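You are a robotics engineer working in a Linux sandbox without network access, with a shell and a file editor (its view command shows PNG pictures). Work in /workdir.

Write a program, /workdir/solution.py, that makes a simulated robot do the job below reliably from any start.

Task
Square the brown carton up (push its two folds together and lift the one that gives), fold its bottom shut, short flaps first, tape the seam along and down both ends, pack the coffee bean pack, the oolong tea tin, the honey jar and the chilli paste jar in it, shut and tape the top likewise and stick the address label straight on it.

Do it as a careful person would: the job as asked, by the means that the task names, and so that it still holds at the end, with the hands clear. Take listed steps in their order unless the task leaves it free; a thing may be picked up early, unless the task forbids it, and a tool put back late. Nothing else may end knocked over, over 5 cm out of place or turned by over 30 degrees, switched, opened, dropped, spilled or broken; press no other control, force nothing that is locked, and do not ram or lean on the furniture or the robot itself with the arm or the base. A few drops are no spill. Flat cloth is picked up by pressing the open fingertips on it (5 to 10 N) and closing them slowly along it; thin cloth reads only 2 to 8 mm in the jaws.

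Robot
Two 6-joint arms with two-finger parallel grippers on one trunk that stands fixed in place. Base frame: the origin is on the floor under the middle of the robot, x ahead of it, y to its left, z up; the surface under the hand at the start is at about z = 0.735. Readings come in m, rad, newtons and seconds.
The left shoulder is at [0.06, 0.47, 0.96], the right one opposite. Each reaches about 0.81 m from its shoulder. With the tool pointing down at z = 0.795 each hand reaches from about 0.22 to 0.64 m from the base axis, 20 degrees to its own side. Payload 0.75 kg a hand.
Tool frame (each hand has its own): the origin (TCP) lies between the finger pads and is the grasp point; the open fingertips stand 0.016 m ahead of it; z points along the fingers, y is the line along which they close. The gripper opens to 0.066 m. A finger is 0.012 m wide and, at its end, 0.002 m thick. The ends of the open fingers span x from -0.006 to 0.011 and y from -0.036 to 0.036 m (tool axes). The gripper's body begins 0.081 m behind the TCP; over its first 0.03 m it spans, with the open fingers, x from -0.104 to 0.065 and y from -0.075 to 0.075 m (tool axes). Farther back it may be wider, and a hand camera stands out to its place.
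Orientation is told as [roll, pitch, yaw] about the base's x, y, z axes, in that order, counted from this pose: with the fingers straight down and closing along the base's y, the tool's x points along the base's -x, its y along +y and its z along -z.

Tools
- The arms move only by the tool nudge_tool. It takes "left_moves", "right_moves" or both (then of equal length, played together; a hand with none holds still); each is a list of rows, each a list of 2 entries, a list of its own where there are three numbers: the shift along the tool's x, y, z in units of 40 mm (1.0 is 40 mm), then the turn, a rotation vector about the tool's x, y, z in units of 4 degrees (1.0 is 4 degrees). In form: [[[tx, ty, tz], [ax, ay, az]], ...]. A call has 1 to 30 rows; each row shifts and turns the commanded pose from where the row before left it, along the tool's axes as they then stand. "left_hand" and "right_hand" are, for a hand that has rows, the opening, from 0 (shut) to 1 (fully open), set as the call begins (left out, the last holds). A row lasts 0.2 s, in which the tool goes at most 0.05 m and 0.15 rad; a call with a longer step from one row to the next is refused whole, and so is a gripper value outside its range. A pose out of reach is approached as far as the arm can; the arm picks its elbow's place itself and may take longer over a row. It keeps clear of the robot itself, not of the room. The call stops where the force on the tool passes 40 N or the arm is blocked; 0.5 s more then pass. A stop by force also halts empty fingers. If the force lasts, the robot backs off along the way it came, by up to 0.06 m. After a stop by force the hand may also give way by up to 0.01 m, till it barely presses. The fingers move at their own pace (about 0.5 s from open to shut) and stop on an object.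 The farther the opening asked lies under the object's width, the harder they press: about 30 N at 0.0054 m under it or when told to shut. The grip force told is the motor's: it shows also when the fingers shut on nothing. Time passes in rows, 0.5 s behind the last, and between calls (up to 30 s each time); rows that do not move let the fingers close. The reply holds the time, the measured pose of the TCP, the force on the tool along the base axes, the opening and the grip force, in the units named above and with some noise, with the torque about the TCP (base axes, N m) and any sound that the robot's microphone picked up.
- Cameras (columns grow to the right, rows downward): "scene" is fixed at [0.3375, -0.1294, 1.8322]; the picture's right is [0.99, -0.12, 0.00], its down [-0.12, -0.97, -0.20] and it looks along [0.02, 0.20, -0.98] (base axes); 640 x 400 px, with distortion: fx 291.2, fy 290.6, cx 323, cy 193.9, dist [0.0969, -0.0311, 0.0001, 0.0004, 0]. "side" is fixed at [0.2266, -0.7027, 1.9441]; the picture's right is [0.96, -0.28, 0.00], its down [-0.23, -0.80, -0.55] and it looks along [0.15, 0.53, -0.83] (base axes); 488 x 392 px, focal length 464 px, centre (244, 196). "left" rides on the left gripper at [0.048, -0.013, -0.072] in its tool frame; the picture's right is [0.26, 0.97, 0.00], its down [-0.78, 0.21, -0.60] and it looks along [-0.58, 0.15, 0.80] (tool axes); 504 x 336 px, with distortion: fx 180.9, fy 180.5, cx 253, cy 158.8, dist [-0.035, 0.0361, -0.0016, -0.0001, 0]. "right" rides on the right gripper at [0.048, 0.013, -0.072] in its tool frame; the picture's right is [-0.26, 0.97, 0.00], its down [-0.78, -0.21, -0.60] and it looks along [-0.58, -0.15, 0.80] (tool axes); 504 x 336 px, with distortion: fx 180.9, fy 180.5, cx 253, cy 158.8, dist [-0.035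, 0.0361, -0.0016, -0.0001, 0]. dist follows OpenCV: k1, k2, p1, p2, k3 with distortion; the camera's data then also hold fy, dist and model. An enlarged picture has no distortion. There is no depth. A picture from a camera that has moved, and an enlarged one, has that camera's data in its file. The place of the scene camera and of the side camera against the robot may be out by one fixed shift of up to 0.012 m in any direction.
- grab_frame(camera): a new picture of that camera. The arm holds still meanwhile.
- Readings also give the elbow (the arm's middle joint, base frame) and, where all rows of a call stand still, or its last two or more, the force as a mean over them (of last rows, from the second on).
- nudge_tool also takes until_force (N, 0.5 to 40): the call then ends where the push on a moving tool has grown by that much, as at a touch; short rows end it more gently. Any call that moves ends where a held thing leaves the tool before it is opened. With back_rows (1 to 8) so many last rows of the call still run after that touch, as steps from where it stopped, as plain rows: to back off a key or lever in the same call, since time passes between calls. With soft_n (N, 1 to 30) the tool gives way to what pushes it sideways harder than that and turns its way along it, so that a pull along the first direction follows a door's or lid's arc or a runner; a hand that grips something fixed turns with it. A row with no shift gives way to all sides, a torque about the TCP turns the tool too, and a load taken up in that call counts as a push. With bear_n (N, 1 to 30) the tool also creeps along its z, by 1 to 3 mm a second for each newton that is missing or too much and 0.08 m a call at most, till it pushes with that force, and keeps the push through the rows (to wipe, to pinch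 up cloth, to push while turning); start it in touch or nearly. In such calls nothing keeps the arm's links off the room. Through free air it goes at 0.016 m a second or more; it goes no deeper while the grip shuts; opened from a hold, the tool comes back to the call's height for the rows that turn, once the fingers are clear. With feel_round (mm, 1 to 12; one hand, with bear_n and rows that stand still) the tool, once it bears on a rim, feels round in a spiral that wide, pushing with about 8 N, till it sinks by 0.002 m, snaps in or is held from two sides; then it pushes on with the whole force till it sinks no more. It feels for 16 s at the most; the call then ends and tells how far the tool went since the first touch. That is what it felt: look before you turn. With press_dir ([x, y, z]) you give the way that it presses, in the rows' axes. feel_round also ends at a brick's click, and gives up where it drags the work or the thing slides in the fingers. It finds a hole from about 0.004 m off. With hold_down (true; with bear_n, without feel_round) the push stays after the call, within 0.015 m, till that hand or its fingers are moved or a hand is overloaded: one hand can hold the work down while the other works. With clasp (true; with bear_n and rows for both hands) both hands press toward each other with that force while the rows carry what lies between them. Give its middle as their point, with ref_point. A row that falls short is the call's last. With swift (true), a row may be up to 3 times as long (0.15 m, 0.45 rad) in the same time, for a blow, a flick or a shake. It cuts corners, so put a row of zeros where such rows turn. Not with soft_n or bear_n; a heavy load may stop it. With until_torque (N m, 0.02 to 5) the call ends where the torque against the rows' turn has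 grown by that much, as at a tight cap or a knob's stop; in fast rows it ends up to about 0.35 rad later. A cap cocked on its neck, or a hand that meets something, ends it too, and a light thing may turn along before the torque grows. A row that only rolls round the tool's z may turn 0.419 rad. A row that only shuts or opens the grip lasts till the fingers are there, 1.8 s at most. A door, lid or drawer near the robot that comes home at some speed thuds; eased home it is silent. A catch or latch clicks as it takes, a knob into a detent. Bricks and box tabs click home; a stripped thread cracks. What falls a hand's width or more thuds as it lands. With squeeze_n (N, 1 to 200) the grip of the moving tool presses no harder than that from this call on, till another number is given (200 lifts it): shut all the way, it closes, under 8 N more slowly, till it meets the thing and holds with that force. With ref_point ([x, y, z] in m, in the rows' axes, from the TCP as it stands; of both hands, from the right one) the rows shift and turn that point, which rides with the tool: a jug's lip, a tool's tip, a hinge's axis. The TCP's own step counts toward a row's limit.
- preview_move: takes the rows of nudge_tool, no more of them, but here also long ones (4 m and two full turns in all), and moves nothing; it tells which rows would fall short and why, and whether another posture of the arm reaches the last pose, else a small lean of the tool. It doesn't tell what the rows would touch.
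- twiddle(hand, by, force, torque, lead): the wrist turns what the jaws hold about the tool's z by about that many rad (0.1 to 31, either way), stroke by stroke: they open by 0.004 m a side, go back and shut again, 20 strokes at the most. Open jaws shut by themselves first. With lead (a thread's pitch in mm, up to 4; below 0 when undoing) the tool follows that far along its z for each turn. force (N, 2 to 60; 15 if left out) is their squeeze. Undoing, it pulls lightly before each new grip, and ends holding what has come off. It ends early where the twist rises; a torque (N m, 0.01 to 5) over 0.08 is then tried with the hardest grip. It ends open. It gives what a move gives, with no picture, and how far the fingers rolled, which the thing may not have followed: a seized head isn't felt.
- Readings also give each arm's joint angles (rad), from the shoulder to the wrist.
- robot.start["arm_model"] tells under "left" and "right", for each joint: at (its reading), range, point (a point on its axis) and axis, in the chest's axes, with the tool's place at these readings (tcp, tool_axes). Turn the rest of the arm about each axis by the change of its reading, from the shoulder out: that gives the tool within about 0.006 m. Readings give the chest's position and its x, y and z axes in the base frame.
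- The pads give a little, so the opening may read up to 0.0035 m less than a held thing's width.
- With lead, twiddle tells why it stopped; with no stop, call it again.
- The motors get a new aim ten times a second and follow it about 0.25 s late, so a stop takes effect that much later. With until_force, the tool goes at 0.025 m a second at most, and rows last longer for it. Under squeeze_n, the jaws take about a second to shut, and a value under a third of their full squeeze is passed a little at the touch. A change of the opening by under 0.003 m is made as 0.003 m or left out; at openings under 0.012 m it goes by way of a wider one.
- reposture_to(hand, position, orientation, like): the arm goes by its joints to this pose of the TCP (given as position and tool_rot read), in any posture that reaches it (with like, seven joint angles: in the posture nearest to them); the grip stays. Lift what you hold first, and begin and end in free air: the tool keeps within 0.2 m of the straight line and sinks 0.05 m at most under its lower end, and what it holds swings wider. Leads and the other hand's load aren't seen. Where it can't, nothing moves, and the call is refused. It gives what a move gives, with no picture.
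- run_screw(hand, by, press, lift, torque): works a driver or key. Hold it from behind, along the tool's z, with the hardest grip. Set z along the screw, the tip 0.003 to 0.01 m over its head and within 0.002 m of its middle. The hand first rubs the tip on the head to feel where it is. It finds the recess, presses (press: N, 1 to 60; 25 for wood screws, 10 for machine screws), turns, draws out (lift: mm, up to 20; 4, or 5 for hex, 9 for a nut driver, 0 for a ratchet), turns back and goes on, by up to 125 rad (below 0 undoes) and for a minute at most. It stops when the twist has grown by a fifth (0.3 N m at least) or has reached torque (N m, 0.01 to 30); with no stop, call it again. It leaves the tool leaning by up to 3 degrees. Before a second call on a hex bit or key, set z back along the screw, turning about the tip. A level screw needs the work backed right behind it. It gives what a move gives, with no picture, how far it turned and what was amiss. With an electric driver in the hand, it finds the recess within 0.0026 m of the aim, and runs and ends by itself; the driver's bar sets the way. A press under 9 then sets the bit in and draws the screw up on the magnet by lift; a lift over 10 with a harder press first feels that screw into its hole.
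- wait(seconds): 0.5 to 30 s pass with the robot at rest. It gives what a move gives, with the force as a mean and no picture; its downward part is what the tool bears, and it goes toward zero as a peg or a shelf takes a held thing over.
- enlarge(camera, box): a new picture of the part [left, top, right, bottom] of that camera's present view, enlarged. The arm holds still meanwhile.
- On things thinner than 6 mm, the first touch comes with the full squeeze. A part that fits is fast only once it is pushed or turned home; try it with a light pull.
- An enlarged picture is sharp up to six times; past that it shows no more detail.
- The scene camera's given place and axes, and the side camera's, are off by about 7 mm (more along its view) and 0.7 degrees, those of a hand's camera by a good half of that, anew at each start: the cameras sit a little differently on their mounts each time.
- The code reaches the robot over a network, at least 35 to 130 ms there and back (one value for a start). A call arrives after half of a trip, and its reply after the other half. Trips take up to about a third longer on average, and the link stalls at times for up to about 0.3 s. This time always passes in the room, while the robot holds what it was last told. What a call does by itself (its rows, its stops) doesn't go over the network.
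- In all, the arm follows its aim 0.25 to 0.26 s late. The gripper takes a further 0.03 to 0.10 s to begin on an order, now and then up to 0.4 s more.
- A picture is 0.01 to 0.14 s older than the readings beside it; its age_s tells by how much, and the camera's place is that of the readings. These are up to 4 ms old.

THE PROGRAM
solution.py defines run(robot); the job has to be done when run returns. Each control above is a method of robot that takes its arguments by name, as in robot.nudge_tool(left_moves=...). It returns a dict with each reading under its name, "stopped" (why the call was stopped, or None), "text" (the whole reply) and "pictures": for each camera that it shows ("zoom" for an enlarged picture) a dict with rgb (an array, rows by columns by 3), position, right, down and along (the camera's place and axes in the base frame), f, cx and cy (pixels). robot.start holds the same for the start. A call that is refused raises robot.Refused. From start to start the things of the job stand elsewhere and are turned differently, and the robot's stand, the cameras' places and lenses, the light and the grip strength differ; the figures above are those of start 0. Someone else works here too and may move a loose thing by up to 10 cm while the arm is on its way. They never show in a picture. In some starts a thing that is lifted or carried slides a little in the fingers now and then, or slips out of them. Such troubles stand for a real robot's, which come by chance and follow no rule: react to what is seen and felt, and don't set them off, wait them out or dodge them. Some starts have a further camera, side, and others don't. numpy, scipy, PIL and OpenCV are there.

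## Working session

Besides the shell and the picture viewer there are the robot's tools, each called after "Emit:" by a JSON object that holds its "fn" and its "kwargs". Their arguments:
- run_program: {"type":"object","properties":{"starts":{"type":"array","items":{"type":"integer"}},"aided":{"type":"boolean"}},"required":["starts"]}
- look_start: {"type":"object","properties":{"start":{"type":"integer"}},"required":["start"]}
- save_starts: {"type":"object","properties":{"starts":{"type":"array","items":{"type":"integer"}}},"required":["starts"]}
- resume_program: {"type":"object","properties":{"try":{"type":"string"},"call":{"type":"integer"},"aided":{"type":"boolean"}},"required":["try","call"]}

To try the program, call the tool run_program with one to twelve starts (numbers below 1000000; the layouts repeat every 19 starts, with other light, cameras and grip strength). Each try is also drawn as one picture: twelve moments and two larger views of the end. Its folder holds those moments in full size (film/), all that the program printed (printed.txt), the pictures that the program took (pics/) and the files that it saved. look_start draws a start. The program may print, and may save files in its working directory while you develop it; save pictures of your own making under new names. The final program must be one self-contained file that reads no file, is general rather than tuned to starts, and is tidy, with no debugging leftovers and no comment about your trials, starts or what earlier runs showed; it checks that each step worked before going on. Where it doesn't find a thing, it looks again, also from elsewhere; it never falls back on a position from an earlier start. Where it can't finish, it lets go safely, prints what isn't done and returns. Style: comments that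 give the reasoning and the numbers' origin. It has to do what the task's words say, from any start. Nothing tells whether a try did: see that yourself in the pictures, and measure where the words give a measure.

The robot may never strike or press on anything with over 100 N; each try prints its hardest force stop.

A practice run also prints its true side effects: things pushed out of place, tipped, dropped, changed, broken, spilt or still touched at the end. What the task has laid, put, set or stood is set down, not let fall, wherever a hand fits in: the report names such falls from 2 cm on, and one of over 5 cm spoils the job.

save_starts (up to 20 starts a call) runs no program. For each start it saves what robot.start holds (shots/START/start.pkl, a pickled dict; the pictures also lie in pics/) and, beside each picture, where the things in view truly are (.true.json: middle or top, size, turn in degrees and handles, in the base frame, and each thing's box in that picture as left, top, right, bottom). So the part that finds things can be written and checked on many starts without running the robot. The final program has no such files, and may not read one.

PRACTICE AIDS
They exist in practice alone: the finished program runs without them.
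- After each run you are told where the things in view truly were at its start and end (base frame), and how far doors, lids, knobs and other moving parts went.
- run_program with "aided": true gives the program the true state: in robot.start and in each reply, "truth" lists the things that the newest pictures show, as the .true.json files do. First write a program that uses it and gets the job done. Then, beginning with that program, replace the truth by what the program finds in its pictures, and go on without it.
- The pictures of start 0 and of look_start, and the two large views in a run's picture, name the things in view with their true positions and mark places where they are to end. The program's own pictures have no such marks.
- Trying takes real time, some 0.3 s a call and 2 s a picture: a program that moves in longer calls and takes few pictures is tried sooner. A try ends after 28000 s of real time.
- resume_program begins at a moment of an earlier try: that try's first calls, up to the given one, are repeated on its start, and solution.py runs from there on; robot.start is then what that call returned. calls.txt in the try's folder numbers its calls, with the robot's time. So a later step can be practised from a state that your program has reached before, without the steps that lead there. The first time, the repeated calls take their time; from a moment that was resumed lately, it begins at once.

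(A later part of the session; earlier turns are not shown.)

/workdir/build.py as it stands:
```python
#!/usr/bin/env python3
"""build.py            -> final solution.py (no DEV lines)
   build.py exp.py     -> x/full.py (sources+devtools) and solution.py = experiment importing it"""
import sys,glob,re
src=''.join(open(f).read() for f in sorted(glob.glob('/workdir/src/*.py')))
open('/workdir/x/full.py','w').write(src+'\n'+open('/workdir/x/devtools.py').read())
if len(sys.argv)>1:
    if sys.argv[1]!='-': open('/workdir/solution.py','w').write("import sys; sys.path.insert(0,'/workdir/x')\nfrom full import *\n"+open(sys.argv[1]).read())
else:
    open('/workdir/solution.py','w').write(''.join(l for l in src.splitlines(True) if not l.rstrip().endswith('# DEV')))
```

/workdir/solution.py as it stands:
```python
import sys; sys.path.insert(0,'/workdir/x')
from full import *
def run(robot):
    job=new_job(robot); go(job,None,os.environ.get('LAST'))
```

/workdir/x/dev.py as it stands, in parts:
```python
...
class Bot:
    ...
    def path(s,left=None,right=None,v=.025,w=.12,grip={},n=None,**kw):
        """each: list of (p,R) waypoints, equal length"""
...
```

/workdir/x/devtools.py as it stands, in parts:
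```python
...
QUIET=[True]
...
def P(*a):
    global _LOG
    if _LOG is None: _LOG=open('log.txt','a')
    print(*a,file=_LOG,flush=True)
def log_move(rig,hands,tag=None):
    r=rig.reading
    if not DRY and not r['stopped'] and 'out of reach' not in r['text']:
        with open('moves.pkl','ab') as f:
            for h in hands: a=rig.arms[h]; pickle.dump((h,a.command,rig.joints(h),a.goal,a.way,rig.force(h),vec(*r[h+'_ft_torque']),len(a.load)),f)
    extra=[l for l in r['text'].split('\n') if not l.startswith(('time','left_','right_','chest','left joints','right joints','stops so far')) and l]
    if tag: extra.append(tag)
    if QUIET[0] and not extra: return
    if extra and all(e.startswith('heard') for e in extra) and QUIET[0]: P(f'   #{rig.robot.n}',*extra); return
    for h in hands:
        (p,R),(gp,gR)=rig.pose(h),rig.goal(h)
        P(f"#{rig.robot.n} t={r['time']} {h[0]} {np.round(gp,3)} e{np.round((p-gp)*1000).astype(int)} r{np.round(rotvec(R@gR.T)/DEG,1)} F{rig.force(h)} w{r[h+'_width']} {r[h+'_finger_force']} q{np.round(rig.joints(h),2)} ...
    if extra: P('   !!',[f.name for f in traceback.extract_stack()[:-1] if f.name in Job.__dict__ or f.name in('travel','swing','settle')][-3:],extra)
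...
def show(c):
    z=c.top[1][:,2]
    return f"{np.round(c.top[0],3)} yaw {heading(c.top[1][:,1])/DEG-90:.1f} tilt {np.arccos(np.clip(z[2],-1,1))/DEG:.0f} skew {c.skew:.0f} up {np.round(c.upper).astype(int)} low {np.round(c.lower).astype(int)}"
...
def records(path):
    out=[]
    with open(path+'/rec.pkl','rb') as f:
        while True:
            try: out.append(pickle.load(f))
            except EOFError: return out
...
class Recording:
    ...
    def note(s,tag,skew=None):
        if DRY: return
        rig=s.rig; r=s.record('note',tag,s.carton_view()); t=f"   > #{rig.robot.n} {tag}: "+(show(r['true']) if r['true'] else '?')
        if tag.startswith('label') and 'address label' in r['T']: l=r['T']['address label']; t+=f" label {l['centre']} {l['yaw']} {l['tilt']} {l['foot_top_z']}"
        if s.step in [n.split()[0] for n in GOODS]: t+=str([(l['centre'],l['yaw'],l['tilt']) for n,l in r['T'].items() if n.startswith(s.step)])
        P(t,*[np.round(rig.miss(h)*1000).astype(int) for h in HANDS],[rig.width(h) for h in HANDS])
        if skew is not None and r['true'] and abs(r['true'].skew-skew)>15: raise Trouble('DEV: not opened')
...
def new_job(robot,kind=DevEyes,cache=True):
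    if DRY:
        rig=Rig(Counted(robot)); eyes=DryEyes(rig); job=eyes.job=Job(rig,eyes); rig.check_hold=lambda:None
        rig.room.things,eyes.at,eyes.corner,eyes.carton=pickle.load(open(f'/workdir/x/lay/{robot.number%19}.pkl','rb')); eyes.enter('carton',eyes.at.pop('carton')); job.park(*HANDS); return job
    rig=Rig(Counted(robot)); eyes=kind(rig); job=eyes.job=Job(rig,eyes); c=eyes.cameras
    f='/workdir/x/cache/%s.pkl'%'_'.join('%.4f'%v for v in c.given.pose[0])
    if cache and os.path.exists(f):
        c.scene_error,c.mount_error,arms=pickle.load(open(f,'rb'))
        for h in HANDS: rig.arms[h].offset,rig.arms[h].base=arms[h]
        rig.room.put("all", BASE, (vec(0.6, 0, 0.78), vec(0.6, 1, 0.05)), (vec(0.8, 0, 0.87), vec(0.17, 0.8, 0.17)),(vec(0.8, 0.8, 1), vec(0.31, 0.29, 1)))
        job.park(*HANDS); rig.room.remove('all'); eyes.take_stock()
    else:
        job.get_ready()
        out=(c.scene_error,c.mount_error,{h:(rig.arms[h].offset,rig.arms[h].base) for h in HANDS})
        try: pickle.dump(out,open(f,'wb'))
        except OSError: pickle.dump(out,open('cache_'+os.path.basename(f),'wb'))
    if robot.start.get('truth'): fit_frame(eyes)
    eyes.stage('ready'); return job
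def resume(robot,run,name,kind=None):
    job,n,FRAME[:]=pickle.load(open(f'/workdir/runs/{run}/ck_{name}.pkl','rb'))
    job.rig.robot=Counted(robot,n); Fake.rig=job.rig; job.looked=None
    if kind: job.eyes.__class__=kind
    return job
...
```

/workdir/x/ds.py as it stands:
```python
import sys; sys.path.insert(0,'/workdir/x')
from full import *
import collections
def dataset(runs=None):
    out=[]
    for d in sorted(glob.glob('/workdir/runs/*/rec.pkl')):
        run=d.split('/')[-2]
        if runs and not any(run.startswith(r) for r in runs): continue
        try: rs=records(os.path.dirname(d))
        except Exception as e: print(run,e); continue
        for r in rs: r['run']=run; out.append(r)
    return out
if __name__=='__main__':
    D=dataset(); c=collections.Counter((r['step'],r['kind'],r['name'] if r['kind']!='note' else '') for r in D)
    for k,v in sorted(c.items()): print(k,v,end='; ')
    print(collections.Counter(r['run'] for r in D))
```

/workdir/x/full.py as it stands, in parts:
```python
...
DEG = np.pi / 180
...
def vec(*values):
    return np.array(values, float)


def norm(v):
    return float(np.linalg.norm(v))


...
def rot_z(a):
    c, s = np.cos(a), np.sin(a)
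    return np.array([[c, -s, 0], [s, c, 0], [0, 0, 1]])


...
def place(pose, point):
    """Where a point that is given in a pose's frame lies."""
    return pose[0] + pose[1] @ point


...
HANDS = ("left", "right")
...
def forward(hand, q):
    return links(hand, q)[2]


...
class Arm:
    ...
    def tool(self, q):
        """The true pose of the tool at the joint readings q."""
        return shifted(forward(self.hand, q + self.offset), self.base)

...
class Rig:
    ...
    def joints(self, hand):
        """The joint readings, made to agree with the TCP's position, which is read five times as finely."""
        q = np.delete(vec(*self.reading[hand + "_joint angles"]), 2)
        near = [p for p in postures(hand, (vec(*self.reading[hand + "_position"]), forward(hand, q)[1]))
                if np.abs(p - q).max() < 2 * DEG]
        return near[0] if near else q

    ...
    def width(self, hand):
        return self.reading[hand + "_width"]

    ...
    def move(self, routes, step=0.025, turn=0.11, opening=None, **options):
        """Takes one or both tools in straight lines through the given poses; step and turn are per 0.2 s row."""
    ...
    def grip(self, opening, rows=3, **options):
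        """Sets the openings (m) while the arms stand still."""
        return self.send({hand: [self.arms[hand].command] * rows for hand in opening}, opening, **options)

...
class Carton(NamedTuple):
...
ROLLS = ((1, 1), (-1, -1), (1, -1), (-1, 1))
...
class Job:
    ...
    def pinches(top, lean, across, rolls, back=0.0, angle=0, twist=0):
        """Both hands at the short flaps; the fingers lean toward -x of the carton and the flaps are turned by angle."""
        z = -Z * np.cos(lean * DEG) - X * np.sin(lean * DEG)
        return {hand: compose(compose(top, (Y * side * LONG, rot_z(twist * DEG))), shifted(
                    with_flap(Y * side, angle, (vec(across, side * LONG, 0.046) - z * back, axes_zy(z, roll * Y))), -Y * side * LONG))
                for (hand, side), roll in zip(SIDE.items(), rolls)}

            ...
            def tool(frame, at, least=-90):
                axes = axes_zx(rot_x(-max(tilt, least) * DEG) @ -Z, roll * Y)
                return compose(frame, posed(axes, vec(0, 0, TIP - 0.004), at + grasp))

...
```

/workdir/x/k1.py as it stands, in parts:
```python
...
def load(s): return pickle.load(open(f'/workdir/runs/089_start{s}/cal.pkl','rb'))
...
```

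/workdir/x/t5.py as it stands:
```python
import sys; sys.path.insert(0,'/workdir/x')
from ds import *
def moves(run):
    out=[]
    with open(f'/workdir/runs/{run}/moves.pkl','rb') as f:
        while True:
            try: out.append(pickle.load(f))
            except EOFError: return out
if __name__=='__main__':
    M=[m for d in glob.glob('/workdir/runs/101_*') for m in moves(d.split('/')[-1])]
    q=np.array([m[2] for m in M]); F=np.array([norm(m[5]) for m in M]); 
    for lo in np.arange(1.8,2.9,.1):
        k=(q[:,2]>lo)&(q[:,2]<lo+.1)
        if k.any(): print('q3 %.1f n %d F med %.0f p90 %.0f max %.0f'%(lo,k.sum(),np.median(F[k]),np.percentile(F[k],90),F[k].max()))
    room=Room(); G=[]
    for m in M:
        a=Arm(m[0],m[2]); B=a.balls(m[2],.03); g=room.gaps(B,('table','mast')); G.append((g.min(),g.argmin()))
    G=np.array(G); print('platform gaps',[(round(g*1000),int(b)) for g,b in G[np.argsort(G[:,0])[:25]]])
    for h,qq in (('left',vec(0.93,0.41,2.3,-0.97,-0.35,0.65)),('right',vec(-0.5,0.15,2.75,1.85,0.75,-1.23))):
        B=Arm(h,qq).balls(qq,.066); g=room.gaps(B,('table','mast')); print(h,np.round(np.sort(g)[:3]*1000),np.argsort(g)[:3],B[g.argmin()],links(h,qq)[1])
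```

```bash
cd /workdir && cat > x/mv.py <<'EOF'
"mv.py RUN first last : the moves of these calls (counted among the logged nudges)"
import sys; sys.path.insert(0,'/workdir/x')
from t5 import *
run=sys.argv[1]; a,b=map(int,sys.argv[2:4])
calls=[l.split() for l in open(f'/workdir/runs/{run}/calls.txt')]
M=moves(run)
if len(M[0])>8:
    for m in M:
        if a<=m[8]<=b:
            p,R=forward(m[0],m[3]); e=forward(m[0],m[2])[0]-p
            print(m[8],m[0][0],np.round(p,3),'z',np.round(R[:,2],2),'e',np.round(e*1000).astype(int),'F',np.round(m[5]).astype(int),'w',m[9])
else:
    # old logs: locate by pose
    r=min(records(f'/workdir/runs/{run}'),key=lambda r:abs(r['n']-a)); 
    i=min(range(len(M)),key=lambda i:norm(forward(M[i][0],M[i][2])[0]-r['tools'][M[i][0]][0])+0 if M[i][0]=='left' else 9)
    off={h:r['tools'][h][0]-forward(h,r['q'][h])[0] for h in HANDS}
    ck=pickle.load(open(f'/workdir/runs/{run}/ck_ready.pkl','rb'))[0].rig.arms
    i=min(range(len(M)),key=lambda i:np.abs(M[i][2]+ck['left'].offset-r['q']['left']).sum()+np.abs(M[min(i+1,len(M)-1)][2]+ck['right'].offset-r['q']['right']).sum() if M[i][0]=='left' else 99)
    for m in M[i:i+b]:
        p,R=ck[m[0]].tool(m[3]); e=ck[m[0]].tool(m[2])[0]-p
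        print(m[0][0],np.round(place((p,R),POINT),3),'z',np.round(R[:,2],2),'y',np.round(R[:,1],2),'e',np.round(e*1000).astype(int),'F',np.round(m[5]).astype(int))
EOF
python3 x/mv.py 102_start45 197 13; echo; python3 x/mv.py 102_start51 217 13; python3 - <<'EOF'
import sys; sys.path.insert(0,'/workdir/x'); from sub import sub
sub('x/devtools.py',"vec(*r[h+'_ft_torque']),len(a.load)),f)","vec(*r[h+'_ft_torque']),len(a.load),rig.robot.n,rig.width(h)),f)")
EOF
```

```text
l [0.353 0.148 0.962] z [-0.57 -0.17 -0.8 ] y [ 0.    0.98 -0.21] e [-1 -1 -3] F [-5 -2 -2]
r [ 0.352 -0.092  0.962] z [-0.57  0.17 -0.8 ] y [0.   0.98 0.21] e [-1  1 -4] F [-5  0 -1]
l [0.353 0.148 0.943] z [-0.57 -0.17 -0.8 ] y [ 0.    0.98 -0.21] e [0 0 5] F [ 5 -2 18]
r [ 0.352 -0.092  0.943] z [-0.57  0.17 -0.8 ] y [0.   0.98 0.21] e [-1  0  5] F [ 3  3 18]
l [0.353 0.148 0.943] z [-0.57 -0.17 -0.8 ] y [ 0.    0.98 -0.21] e [0 0 5] F [ 2 -2  1]
r [ 0.352 -0.092  0.943] z [-0.57  0.17 -0.8 ] y [0.   0.98 0.21] e [ 1 -2 -1] F [ 0 -1  9]
l [0.34  0.153 0.996] z [-0.   -0.15 -0.99] y [ 0.    0.99 -0.15] e [ 1  0 -3] F [ 1 -2 -2]
r [ 0.34  -0.097  0.996] z [ 0.    0.15 -0.99] y [0.   0.99 0.15] e [ 0 -3 -4] F [ 1  2 -2]
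l [0.34  0.153 1.028] z [-0.   -0.15 -0.99] y [ 0.    0.99 -0.15] e [ 1  0 -5] F [ 0 -2 -3]
l [0.34  0.223 1.048] z [-0.   -0.15 -0.99] y [ 0.    0.99 -0.15] e [ 2  2 -1] F [ 3 -3  1]
r [ 0.34  -0.097  1.028] z [ 0.    0.15 -0.99] y [0.   0.99 0.15] e [ 2 -4 -2] F [-3 -2 -3]
l [0.34  0.223 1.048] z [-0.   -0.15 -0.99] y [ 0.    0.99 -0.15] e [ 1  4 -1] F [ 3 -2  1]
r [ 0.34  -0.097  1.028] z [ 0.    0.15 -0.99] y [0.   0.99 0.15] e [ 3 -4 -1] F [-1 -1 -2]

l [0.334 0.216 0.962] z [-0.58 -0.16 -0.8 ] y [ 0.01  0.98 -0.21] e [-2  1 -2] F [-5 -2 -2]
r [ 0.331 -0.024  0.962] z [-0.57  0.18 -0.8 ] y [0.01 0.98 0.21] e [-3  2 -2] F [-6 -3 -2]
l [0.334 0.216 0.943] z [-0.58 -0.16 -0.8 ] y [ 0.01  0.98 -0.21] e [-1  1  2] F [-1 -1  9]
r [ 0.331 -0.024  0.943] z [-0.57  0.18 -0.8 ] y [0.01 0.98 0.21] e [-4  1  4] F [ 6 10  3]
l [0.334 0.216 0.943] z [-0.58 -0.16 -0.8 ] y [ 0.01  0.98 -0.21] e [-2  1  2] F [-1 -1  0]
r [ 0.331 -0.024  0.943] z [-0.57  0.18 -0.8 ] y [0.01 0.98 0.21] e [-1 -1  3] F [4 7 0]
l [0.322 0.221 0.996] z [-0.   -0.15 -0.99] y [ 0.01  0.99 -0.15] e [-2  3 -5] F [ 1 -2 -4]
r [ 0.318 -0.029  0.996] z [ 0.    0.15 -0.99] y [0.01 0.99 0.15] e [-2  0  0] F [-1  1 -2]
l [0.322 0.221 1.028] z [-0.   -0.15 -0.99] y [ 0.01  0.99 -0.15] e [-1  2 -4] F [ 1 -2 -4]
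l [0.322 0.291 1.048] z [-0.   -0.15 -0.99] y [ 0.01  0.99 -0.15] e [-3  2 -2] F [ 3 -1  0]
r [ 0.318 -0.029  1.028] z [ 0.    0.15 -0.99] y [0.01 0.99 0.15] e [ 0 -1 -2] F [-4 -6 -3]
r [ 0.318 -0.099  1.048] z [ 0.    0.15 -0.99] y [0.01 0.99 0.15] e [ 0 -1  0] F [3 4 2]
l [0.14  0.7   1.104] z [ 0.  0. -1.] y [-0.72  0.7   0.  ] e [-5 -3 -3] F [ 0 -2 -1]
```

```bash
cd /workdir && for s in runs/102_start* runs/101_start*; do echo -n "${s#runs/} "; grep -A4 "CHOICE stand the" $s/log.txt | grep "CHOICE stand\|air:\|CARTON" | sed 's/.*CHOICE stand the carton up//; s/.*air: \(\[[^]]*\]\).*/air \1/; s/.*CARTON #[0-9]* \[[^]]*\] \(\[[^]]*\]\) yaw \([^ ]*\) tilt 0 skew \([^ ]*\).*/-> \1 \2 \3;/' | tr '\n' ' ' | sed 's/  */ /g'; echo; done; grep "CK square" runs/102_start51/log.txt runs/102_start45/log.txt
```

```text
102_start40  1.0 (35, 0.3, 0) air [ 0.3 -0.002 0.926] CARTON #228 [0.25, 0.03, 0.25] [0.305 0. 0.912] yaw -4.3 tilt 0 skew 3 up [ 4 -2 3 0] low [0 0 0 0] err [ 1 3 0 1 4 -2 4 -1] 1.0 (35, 0.36, 0) air [ 0.358 -0.013 0.854] CARTON #498 [0.28, 0.12, 0.28] [ 0.358 -0.013 0.838] yaw -1.3 tilt 0 skew -2 up [-2 1 -1 1] low [90 90 90 90] err [-1 1 0 0 -1 0 -1 1] 
102_start42  -0.12 (35, 0.34, 0) air [ 0.339 -0.021 0.927] CARTON #207 [0.28, 0.09, 0.28] [ 0.341 -0.023 0.912] yaw 6.6 tilt 0 skew 1 up [ 1 -2 -3 3] low [0 0 0 0] err [ 1 0 0 -1 1 -3 -2 2] 1.0 (35, 0.36, 0) air [ 0.36 -0.018 0.753] CARTON #521 [0.27, 0.16, 0.27] [ 0.36 -0.017 0.838] yaw -0.9 tilt 0 skew 0 up [-1 0 -1 5] low [90 90 90 90] err [ 0 1 0 0 0 -2 -1 5] 
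102_start43 
102_start44  0.79 (35, 0.32, -12) air [0.317 0.089 0.824] CARTON #216 [0.24, 0.07, 0.23] [0.32 0.087 0.912] yaw 1.0 tilt 0 skew -1 up [ 5 -7 -3 2] low [0 0 0 0] err [ 1 -1 0 -2 4 -7 -2 4] 1.0 (35, 0.32, -12) air [0.319 0.099 0.856] CARTON #478 [0.25, 0.1, 0.25] [0.316 0.101 0.838] yaw 1.3 tilt 0 skew -0 up [-3 1 -2 -1] low [90 90 90 90] err [-2 1 0 -1 -2 -1 -1 0] 
102_start45  0.98 (35, 0.34, -12) air [0.34 0.026 0.923] CARTON #204 [0.26, 0.07, 0.27] [0.349 0.055 0.912] yaw 2.9 tilt 0 skew 7 up [ 1 -2 -12 -13] low [0 0 0 0] err [ 0 2 0 1 1 -3 1 -2] 
102_start46  0.96 (35, 0.32, 0) air [0.323 0.039 0.924] CARTON #221 [0.24, 0.06, 0.24] [0.323 0.044 0.912] yaw -3.9 tilt 0 skew 2 up [ 1 -3 -1 -3] low [0 0 0 0] err [ 0 1 0 1 1 -3 -1 -2] 
102_start47  1.0 (35, 0.38, -12) air [ 0.379 -0.004 0.928] CARTON #203 [0.24, 0.06, 0.24] [ 0.382 -0.004 0.912] yaw 1.6 tilt 0 skew 2 up [ 2 -4 -1 -5] low [0 0 0 0] err [ 0 0 0 -1 2 -5 0 -3] 
102_start48  0.54 (35, 0.34, -12) air [0.339 0.054 0.826] CARTON #210 [0.25, 0.16, 0.25] [0.338 0.056 0.912] yaw 2.0 tilt 0 skew 1 up [ 2 -5 -1 -5] low [0 0 0 0] err [-1 2 0 0 2 -5 0 -3] 1.0 (35, 0.34, 0) air [0.34 0.036 0.856] CARTON #505 [0.28, 0.13, 0.28] [0.34 0.036 0.838] yaw -0.6 tilt 0 skew -2 up [-2 0 -1 1] low [90 90 90 90] err [-1 0 0 0 -1 -1 -1 2] 
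102_start49 
102_start51  0.58 (35, 0.32, -12) air [0.315 0.098 0.824] CARTON #225 [0.11, 0.07, 0.13] [0.289 0.063 0.912] yaw -0.8 tilt 0 skew -1 up [ 1 -25 -1 -20] low [0 0 0 0] !! err [ -30 -187 2 -8 1 -26 3 -12] 
102_start53  0.73 (35, 0.32, 0) air [0.32 0.042 0.921] CARTON #195 [0.26, 0.1, 0.26] [0.325 0.045 0.912] yaw -2.0 tilt 0 skew 1 up [ 5 -6 -1 2] low [0 0 0 0] err [ 3 0 0 -1 5 -7 0 3] 1.0 (35, 0.34, 0) air [0.339 0.051 0.855] CARTON #454 [0.24, 0.08, 0.24] [0.338 0.054 0.838] yaw -1.3 tilt 0 skew -1 up [-2 1 0 -1] low [90 90 90 90] err [-2 1 0 0 -1 -1 0 0] 
102_start56  0.6 (35, 0.32, 0) air [0.317 0.043 0.823] CARTON #237 [0.23, 0.08, 0.23] [0.321 0.046 0.912] yaw -4.8 tilt 0 skew 1 up [ 4 -6 -1 -1] low [0 0 0 0] err [ 0 -1 0 -1 5 -7 -1 0] 
101_start0  1.0 (35, 0.3, 0) air [ 0.302 -0.002 0.927] CARTON #118 [0.22, 0.06, 0.22] [ 0.309 -0.005 0.912] yaw 1.6 tilt 0 skew 3 up [ 8 -23 -1 2] low [0 0 0 0] !! err [ 4 -1 1 1 7 -24 -2 3] 1.0 (27, 0.38, 0) air [0.379 0.027 0.857] CARTON #391 [0.24, 0.09, 0.24] [0.382 0.028 0.838] yaw -2.3 tilt 0 skew -1 up [-1 0 0 -8] low [90 90 90 90] err [ 1 2 0 0 0 -2 0 -7] 
101_start1  1.0 (35, 0.3, 0) air [0.299 0.02 0.822] CARTON #114 [0.26, 0.06, 0.26] [0.298 0.026 0.912] yaw -2.1 tilt 0 skew 1 up [ 1 0 -1 -2] low [0 0 0 0] err [-2 2 -1 -1 1 -1 0 -2] 1.0 (27, 0.38, 0) air [0.376 0.019 0.752] CARTON #388 [0.23, 0.17, 0.23] [0.378 0.019 0.838] yaw -2.9 tilt 0 skew -2 up [ 0 -1 -2 -1] low [90 90 90 90] err [ 1 0 0 0 1 -2 -2 0] 
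101_start16  1.0 (35, 0.3, 0) air [ 0.303 -0.03 0.924] CARTON #97 [0.19, 0.05, 0.19] [ 0.296 -0.024 0.912] yaw 1.6 tilt 0 skew 3 up [-3 2 1 -2] low [0 0 0 0] !! err [-8 3 0 -1 -3 1 0 -2] 1.0 (27, 0.38, 0) air [0.379 0.014 0.753] CARTON #371 [0.27, 0.14, 0.27] [0.378 0.013 0.838] yaw 0.3 tilt 0 skew 1 up [-2 0 -1 2] low [90 90 90 90] err [-1 0 0 1 -1 -1 0 2] 
101_start2 
101_start3  1.0 (35, 0.36, -12) air [ 0.36 -0.038 0.925] CARTON #119 [0.29, 0.08, 0.29] [ 0.361 -0.037 0.912] yaw -0.1 tilt 0 skew 1 up [ 1 -1 -2 0] low [0 0 0 0] err [ 0 0 0 0 0 -2 -1 1] 1.0 (27, 0.38, 0) air [ 0.378 -0.012 0.753] CARTON #388 [0.27, 0.17, 0.27] [ 0.378 -0.012 0.838] yaw 0.8 tilt 0 skew 1 up [-2 0 -1 1] low [90 90 90 90] err [-1 0 0 0 -1 -1 0 1] 
101_start6 
101_start7  1.0 (35, 0.3, 0) air [ 0.304 -0.011 0.925] CARTON #88 [0.24, 0.12, 0.24] [ 0.305 -0.01 0.912] yaw 0.4 tilt 0 skew 2 up [ 4 -6 -1 3] low [0 0 0 0] err [ 0 2 0 0 3 -6 -2 2] 1.0 (27, 0.38, 0) air [0.377 0.022 0.752] CARTON #355 [0.27, 0.18, 0.27] [0.379 0.023 0.838] yaw -2.6 tilt 0 skew -0 up [ 0 -1 -1 5] low [90 90 90 90] err [ 1 2 -1 0 1 -2 -1 4] 
101_start9  1.0 (35, 0.36, -12) air [ 0.36 -0.08 0.927] CARTON #95 [0.18, 0.09, 0.2] [ 0.365 -0.078 0.912] yaw 6.5 tilt 0 skew 5 up [ 4 -5 -2 -7] low [0 0 0 0] err [ 1 2 0 0 4 -6 0 -5] 
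runs/102_start51/log.txt:CK square 192 t 372.0
runs/102_start45/log.txt:CK square 173 t 335.4
```

```bash
cd /workdir && R=0.3 python3 x/pics.py 3 520 "102_start51:n in (217,225,228)" "102_start45:n in (197,204,216)"
```

```text
(no output)
```

View /workdir/v/m.png

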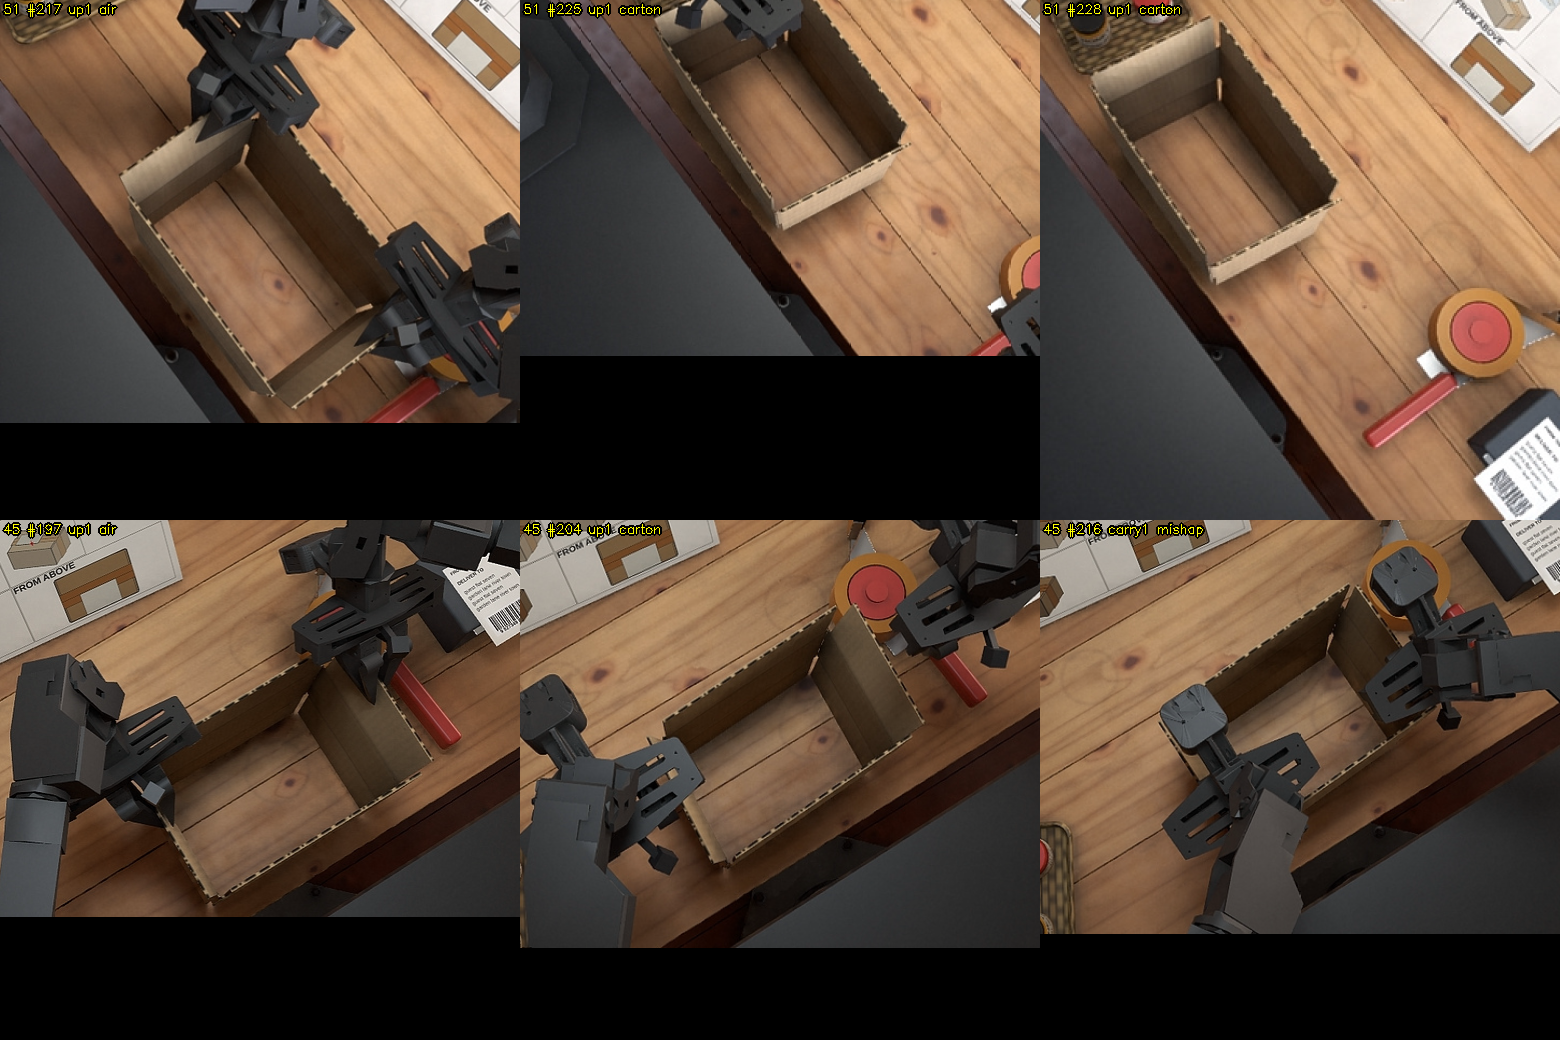

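```bash
cd /workdir && cat > e2.py <<'EOF'
def run(robot):
    job=resume(robot,'102_start51','square'); rig=job.rig; eyes=job.eyes; rig.reading=robot.start
    sys.path.insert(0,'/workdir/x'); from t5 import moves
    M=moves('102_start51')
    i=min(range(len(M)-1),key=lambda i:np.abs(M[i][2]-rig.joints('left')).sum()+np.abs(M[i+1][2]-rig.joints('right')).sum()+1e-5*i if M[i][0]=='left' else 99)
    for m in M[i:i+2]: a=rig.arms[m[0]]; a.command,a.goal,a.way=m[1],m[3],m[4]
    eyes.carton=Carton((vec(.32,.096,.912),np.eye(3)))
    QUIET[0]=False
    eyes.note('down')
    rig.grip({h:.025 for h in HANDS},squeeze_n=200); eyes.note('released')
    end=(vec(.32,.096,.912),rot_z(-.7*DEG))
    for back in (.02,.055):
        rig.move(job.pinches(end,0,0,ROLLS[0],back,-12*.7),step=.015); eyes.note('back')
    for m in M[i+6:i+9]:
        rig.move({m[0]:rig.arms[m[0]].tool(m[3])}); eyes.note('aside')
EOF
./build.py e2.py
```

```text
(no output)
```

Emit:
{"fn": "resume_program", "kwargs": {"try": "102_start51", "call": 218, "aided": true}}

```text
start 51: the program ran to its end; ended at 431 s after 13 calls; force stops 0; side effects: none; picture: runs/103_start51/film.png
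truly, at the start (base frame, m): brown carton middle [0.378, 0.239, 0.737], turned -93.0 degrees; coffee bean pack middle [0.33, 0.616, 0.779], turned -11.0 degrees; brown carton inside top [0.334, 0.241, 0.813], turned -93.0 degrees; oolong tea tin middle [0.419, 0.599, 0.776], turned -11.0 degrees; honey jar middle [0.313, 0.527, 0.771], turned -11.0 degrees; chilli paste jar middle [0.402, 0.51, 0.765], turned -11.0 degrees; address label middle [0.394, -0.256, 0.81], turned -90.0 degrees; brown carton back wall middle [0.371, 0.089, 0.746], turned to 178.0 degrees (shut 90.0, open 0.0); red tape gun middle [0.422, -0.106, 0.764], turned -2.0 degrees; brown carton back bottom flap middle [0.282, 0.093, 0.746], turned to 0.0 degrees (shut 90.0, open 0.0); brown carton back top flap middle [0.46, 0.085, 0.746], turned to 0.0 degrees (shut 90.0, open 0.0); label feeder middle [0.42, -0.256, 0.772], turned -90.0 degrees; brown carton front bottom flap middle [0.289, 0.243, 0.737], turned to 0.0 degrees (shut 90.0, open 0.0); flat produce tray middle [0.366, 0.563, 0.742], turned -11.0 degrees; brown carton front top flap middle [0.467, 0.234, 0.737], turned to 0.0 degrees (shut 90.0, open 0.0); brown carton left wall middle [0.38, 0.274, 0.743], turned to 2.0 degrees (shut 90.0, open 0.0)
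truly, at the end (base frame, m): brown carton middle [0.237, 0.095, 0.861], turned -90.0 degrees; coffee bean pack middle [0.33, 0.616, 0.779], turned -11.0 degrees; brown carton inside top [0.314, 0.095, 0.906], turned -90.0 degrees; oolong tea tin middle [0.419, 0.599, 0.776], turned -11.0 degrees; honey jar middle [0.313, 0.527, 0.771], turned -11.0 degrees; chilli paste jar middle [0.402, 0.51, 0.765], turned -11.0 degrees; address label middle [0.394, -0.256, 0.81], turned -90.0 degrees; brown carton right bottom flap middle [0.314, -0.018, 0.946], turned to -1.5 degrees (shut 90.0, open 0.0); brown carton left bottom flap middle [0.315, 0.208, 0.946], turned to -1.5 degrees (shut 90.0, open 0.0); brown carton back bottom flap middle [0.391, 0.095, 0.95], turned to 0.3 degrees (shut 90.0, open 0.0); brown carton front bottom flap middle [0.238, 0.095, 0.95], turned to 0.5 degrees (shut 90.0, open 0.0); brown carton right wall middle [0.314, -0.017, 0.861], turned to 90.2 degrees (shut 90.0, open 0.0); brown carton left wall middle [0.315, 0.207, 0.861], turned to 90.2 degrees (shut 90.0, open 0.0); brown carton back wall middle [0.391, 0.095, 0.861], turned to 89.8 degrees (shut 90.0, open 0.0); brown carton right top flap middle [0.314, -0.017, 0.777], turned to -0.0 degrees (shut 90.0, open 0.0); brown carton left top flap middle [0.315, 0.207, 0.777], turned to 0.0 degrees (shut 90.0, open 0.0)
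truly, parts that move: brown carton back wall turns from 90 (shut) to 0 (open) degrees: 178 at the start, 45 to 178 on the way, 89.8 at the end; brown carton back bottom flap turns from 90 (shut) to 0 (open) degrees: 0 at the start, 0 to 1.6 on the way, 0.3 at the end; brown carton back top flap turns from 90 (shut) to 0 (open) degrees: 0 at the start, 0 to 0.8 on the way, 0.8 at the end; brown carton front bottom flap turns from 90 (shut) to 0 (open) degrees: 0 at the start, 0 to 0.6 on the way, 0.5 at the end; brown carton front top flap turns from 90 (shut) to 0 (open) degrees: 0 at the start, 0 to 0.1 on the way, 0.1 at the end; brown carton left wall turns from 90 (shut) to 0 (open) degrees: 2 at the start, 2 to 135 on the way, 90.2 at the end; brown carton left bottom flap turns from 90 (shut) to 0 (open) degrees: 0 at the start, -12.1 to 0.7 on the way, -1.5 at the end; brown carton left top flap turns from 90 (shut) to 0 (open) degrees: 0 at the start, 0 to 0 on the way, 0 at the end
```

```bash
cd /workdir; grep ">" runs/103_start51/log.txt | cut -c1-170; grep -n "#" runs/103_start51/log.txt | grep -v ">" | cut -c1-150 | head -4; sed -n 1,12p runs/102_start51/printed.txt; python3 - <<'EOF'
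import sys; sys.path.insert(0,'/workdir/x')
from ds import *
for run,ns in (('102_start51',(217,225,228)),('102_start45',(197,204))):
  for r in records('/workdir/runs/'+run):
    if r['n'] in ns: print(run,r['n'],r['w'],r['true'] and show(r['true']))
EOF
```

```text
   > #193 down: [0.315 0.096 0.912] yaw -1.3 tilt 0 skew -1 up [  0   0 -11 -12] low [0 0 0 0] [-1  1  2] [-3  1  4] [0.0022, 0.0024]
   > #195 released: [0.316 0.093 0.912] yaw -1.1 tilt 0 skew -0 up [ 0  0 -2 -1] low [0 0 0 0] [-2  1  2] [-1 -1  3] [0.0253, 0.0253]
   > #197 back: [0.315 0.094 0.912] yaw -0.6 tilt 0 skew -0 up [ 0  0 -2 -2] low [0 0 0 0] [-1  1 -2] [-1  2  2] [0.0253, 0.0253]
   > #199 back: [0.315 0.094 0.912] yaw -0.6 tilt 0 skew -0 up [ 0  0 -2 -2] low [0 0 0 0] [-1  0 -3] [-1  3  3] [0.0253, 0.0253]
   > #201 aside: [0.315 0.094 0.912] yaw -0.6 tilt 0 skew -0 up [ 0  0 -2 -2] low [0 0 0 0] [-1  2 -5] [-1  2  4] [0.0253, 0.0253]
   > #203 aside: [0.315 0.094 0.912] yaw -0.6 tilt 0 skew -0 up [ 0  0 -2 -2] low [1 0 0 0] [ 0  0 -3] [-1  3  5] [0.0253, 0.0253]
   > #205 aside: [0.315 0.094 0.912] yaw -0.6 tilt 0 skew -0 up [ 0  0 -2 -2] low [0 0 0 0] [-1  1 -4] [0 2 1] [0.0253, 0.0253]
2:#194 t=424.4 l [0.344 0.218 0.956] e[-2  1  2] r[ 0.9 -0.   0.4] F[ 0.5  0.6 -0.2] w0.0253 0.2 q[0.5  0.39 1.5  0.45 1.74 0.4 ]
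3:#194 t=424.4 r [ 0.34  -0.027  0.956] e[-1 -1  3] r[-0.1 -0.4  0.4] F[4.3 6.  0.5] w0.0253 0.2 q[0.83 0.87 0.67 0.53 1.86 0.9 ]
5:#196 t=426.2 l [0.321 0.218 0.977] e[-1  0 -2] r[ 0.3  0.8 -0.2] F[ 3.3 -2.6  0.7] w0.0253 0.0 q[ 0.7  -0.    1.87  0.14  1.22  0.65]
6:#196 t=426.2 r [ 0.319 -0.026  0.977] e[-1  2  2] r[0.4 0.5 0.8] F[3.6 5.8 1.6] w0.0253 0.0 q[1.04 0.48 1.16 0.03 1.36 1.05]
trying to carry1: the fingers do not hold what they should
trying to carry1: the fingers do not hold what they should
trying to carry1: the fingers do not hold what they should
102_start51 217 {'left': 0.0022, 'right': 0.0024} [0.315 0.098 0.824] yaw -1.0 tilt 179 skew -0 up [0 0 0 0] low [  0   0 -12 -11]
102_start51 225 {'left': 0.0253, 'right': 0.0253} [0.319 0.25  0.912] yaw -3.3 tilt 0 skew 6 up [ 0  1 -4 -8] low [0 1 0 0]
102_start51 228 {'left': 0.0253, 'right': 0.0253} None
102_start45 197 {'left': 0.0023, 'right': 0.0025} [0.34  0.026 0.923] yaw 0.1 tilt 1 skew 1 up [  1   0 -12 -10] low [0 0 0 0]
102_start45 204 {'left': 0.0255, 'right': 0.0255} [0.349 0.053 0.912] yaw 2.9 tilt 0 skew 7 up [  1   0 -12 -11] low [0 0 0 0]
```

```bash
cd /workdir && cat > e2.py <<'EOF'
def run(robot):
    job=resume(robot,'102_start51','square'); rig=job.rig; eyes=job.eyes; rig.reading=robot.start
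    sys.path.insert(0,'/workdir/x'); from t5 import moves
    M=moves('102_start51')
    i=min(range(len(M)-1),key=lambda i:np.abs(M[i][2]-rig.joints('left')).sum()+np.abs(M[i+1][2]-rig.joints('right')).sum()+1e-5*i if M[i][0]=='left' else 99)
    for m in M[i:i+2]: a=rig.arms[m[0]]; a.command,a.goal,a.way=m[1],m[3],m[4]
    eyes.carton=Carton((vec(.32,.096,.912),np.eye(3)))
    QUIET[0]=False
    P(robot.start['text'])
    eyes.note('back')
    for m in M[i+2:i+5]:
        rig.move({m[0]:rig.arms[m[0]].tool(m[3])}); eyes.note('aside')
EOF
./build.py e2.py
```

```text
(no output)
```

Emit:
{"fn": "resume_program", "kwargs": {"try": "102_start51", "call": 220, "aided": true}}

```text
start 51: the program ran to its end; ended at 430 s after 7 calls; force stops 0; side effects: none; picture: runs/104_start51/film.png
truly, at the start (base frame, m): brown carton middle [0.378, 0.239, 0.737], turned -93.0 degrees; coffee bean pack middle [0.33, 0.616, 0.779], turned -11.0 degrees; brown carton inside top [0.334, 0.241, 0.813], turned -93.0 degrees; oolong tea tin middle [0.419, 0.599, 0.776], turned -11.0 degrees; honey jar middle [0.313, 0.527, 0.771], turned -11.0 degrees; chilli paste jar middle [0.402, 0.51, 0.765], turned -11.0 degrees; address label middle [0.394, -0.256, 0.81], turned -90.0 degrees; brown carton back wall middle [0.371, 0.089, 0.746], turned to 178.0 degrees (shut 90.0, open 0.0); red tape gun middle [0.422, -0.106, 0.764], turned -2.0 degrees; brown carton back bottom flap middle [0.282, 0.093, 0.746], turned to 0.0 degrees (shut 90.0, open 0.0); brown carton back top flap middle [0.46, 0.085, 0.746], turned to 0.0 degrees (shut 90.0, open 0.0); label feeder middle [0.42, -0.256, 0.772], turned -90.0 degrees; brown carton front bottom flap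 middle [0.289, 0.243, 0.737], turned to 0.0 degrees (shut 90.0, open 0.0); flat produce tray middle [0.366, 0.563, 0.742], turned -11.0 degrees; brown carton front top flap middle [0.467, 0.234, 0.737], turned to 0.0 degrees (shut 90.0, open 0.0); brown carton left wall middle [0.38, 0.274, 0.743], turned to 2.0 degrees (shut 90.0, open 0.0)
truly, at the end (base frame, m): brown carton middle [0.248, 0.116, 0.861], turned -95.0 degrees; coffee bean pack middle [0.33, 0.616, 0.779], turned -11.0 degrees; brown carton inside top [0.324, 0.109, 0.906], turned -95.0 degrees; oolong tea tin middle [0.419, 0.599, 0.776], turned -11.0 degrees; honey jar middle [0.313, 0.527, 0.771], turned -11.0 degrees; chilli paste jar middle [0.402, 0.51, 0.765], turned -11.0 degrees; address label middle [0.394, -0.256, 0.81], turned -90.0 degrees; brown carton right bottom flap middle [0.314, -0.006, 0.946], turned to -1.0 degrees (shut 90.0, open 0.0); brown carton left bottom flap middle [0.334, 0.218, 0.946], turned to -1.0 degrees (shut 90.0, open 0.0); brown carton back bottom flap middle [0.4, 0.096, 0.95], turned to 0.4 degrees (shut 90.0, open 0.0); brown carton right wall middle [0.315, -0.006, 0.861], turned to 87.3 degrees (shut 90.0, open 0.0); brown carton front bottom flap middle [0.248, 0.116, 0.95], turned to 0.5 degrees (shut 90.0, open 0.0); brown carton left wall middle [0.334, 0.217, 0.861], turned to 87.3 degrees (shut 90.0, open 0.0); brown carton back wall middle [0.4, 0.096, 0.861], turned to 92.7 degrees (shut 90.0, open 0.0); brown carton right top flap middle [0.314, -0.006, 0.777], turned to -0.0 degrees (shut 90.0, open 0.0); brown carton left top flap middle [0.334, 0.217, 0.777], turned to 0.0 degrees (shut 90.0, open 0.0)
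truly, parts that move: brown carton back wall turns from 90 (shut) to 0 (open) degrees: 178 at the start, 89.5 to 178 on the way, 92.7 at the end; brown carton back bottom flap turns from 90 (shut) to 0 (open) degrees: 0 at the start, 0 to 0.4 on the way, 0.4 at the end; brown carton back top flap turns from 90 (shut) to 0 (open) degrees: 0 at the start, 0 to 0.8 on the way, 0.8 at the end; brown carton front bottom flap turns from 90 (shut) to 0 (open) degrees: 0 at the start, 0 to 0.5 on the way, 0.5 at the end; brown carton front top flap turns from 90 (shut) to 0 (open) degrees: 0 at the start, 0 to 0 on the way, 0 at the end; brown carton left wall turns from 90 (shut) to 0 (open) degrees: 2 at the start, 2 to 90.5 on the way, 87.3 at the end; brown carton left bottom flap turns from 90 (shut) to 0 (open) degrees: -11.1 at the start, -11.1 to -1 on the way, -1 at the end; brown carton right bottom flap turns from 90 (shut) to 0 (open) degrees: -12.1 at the start, -12.1 to -1 on the way, -1 at the end
```

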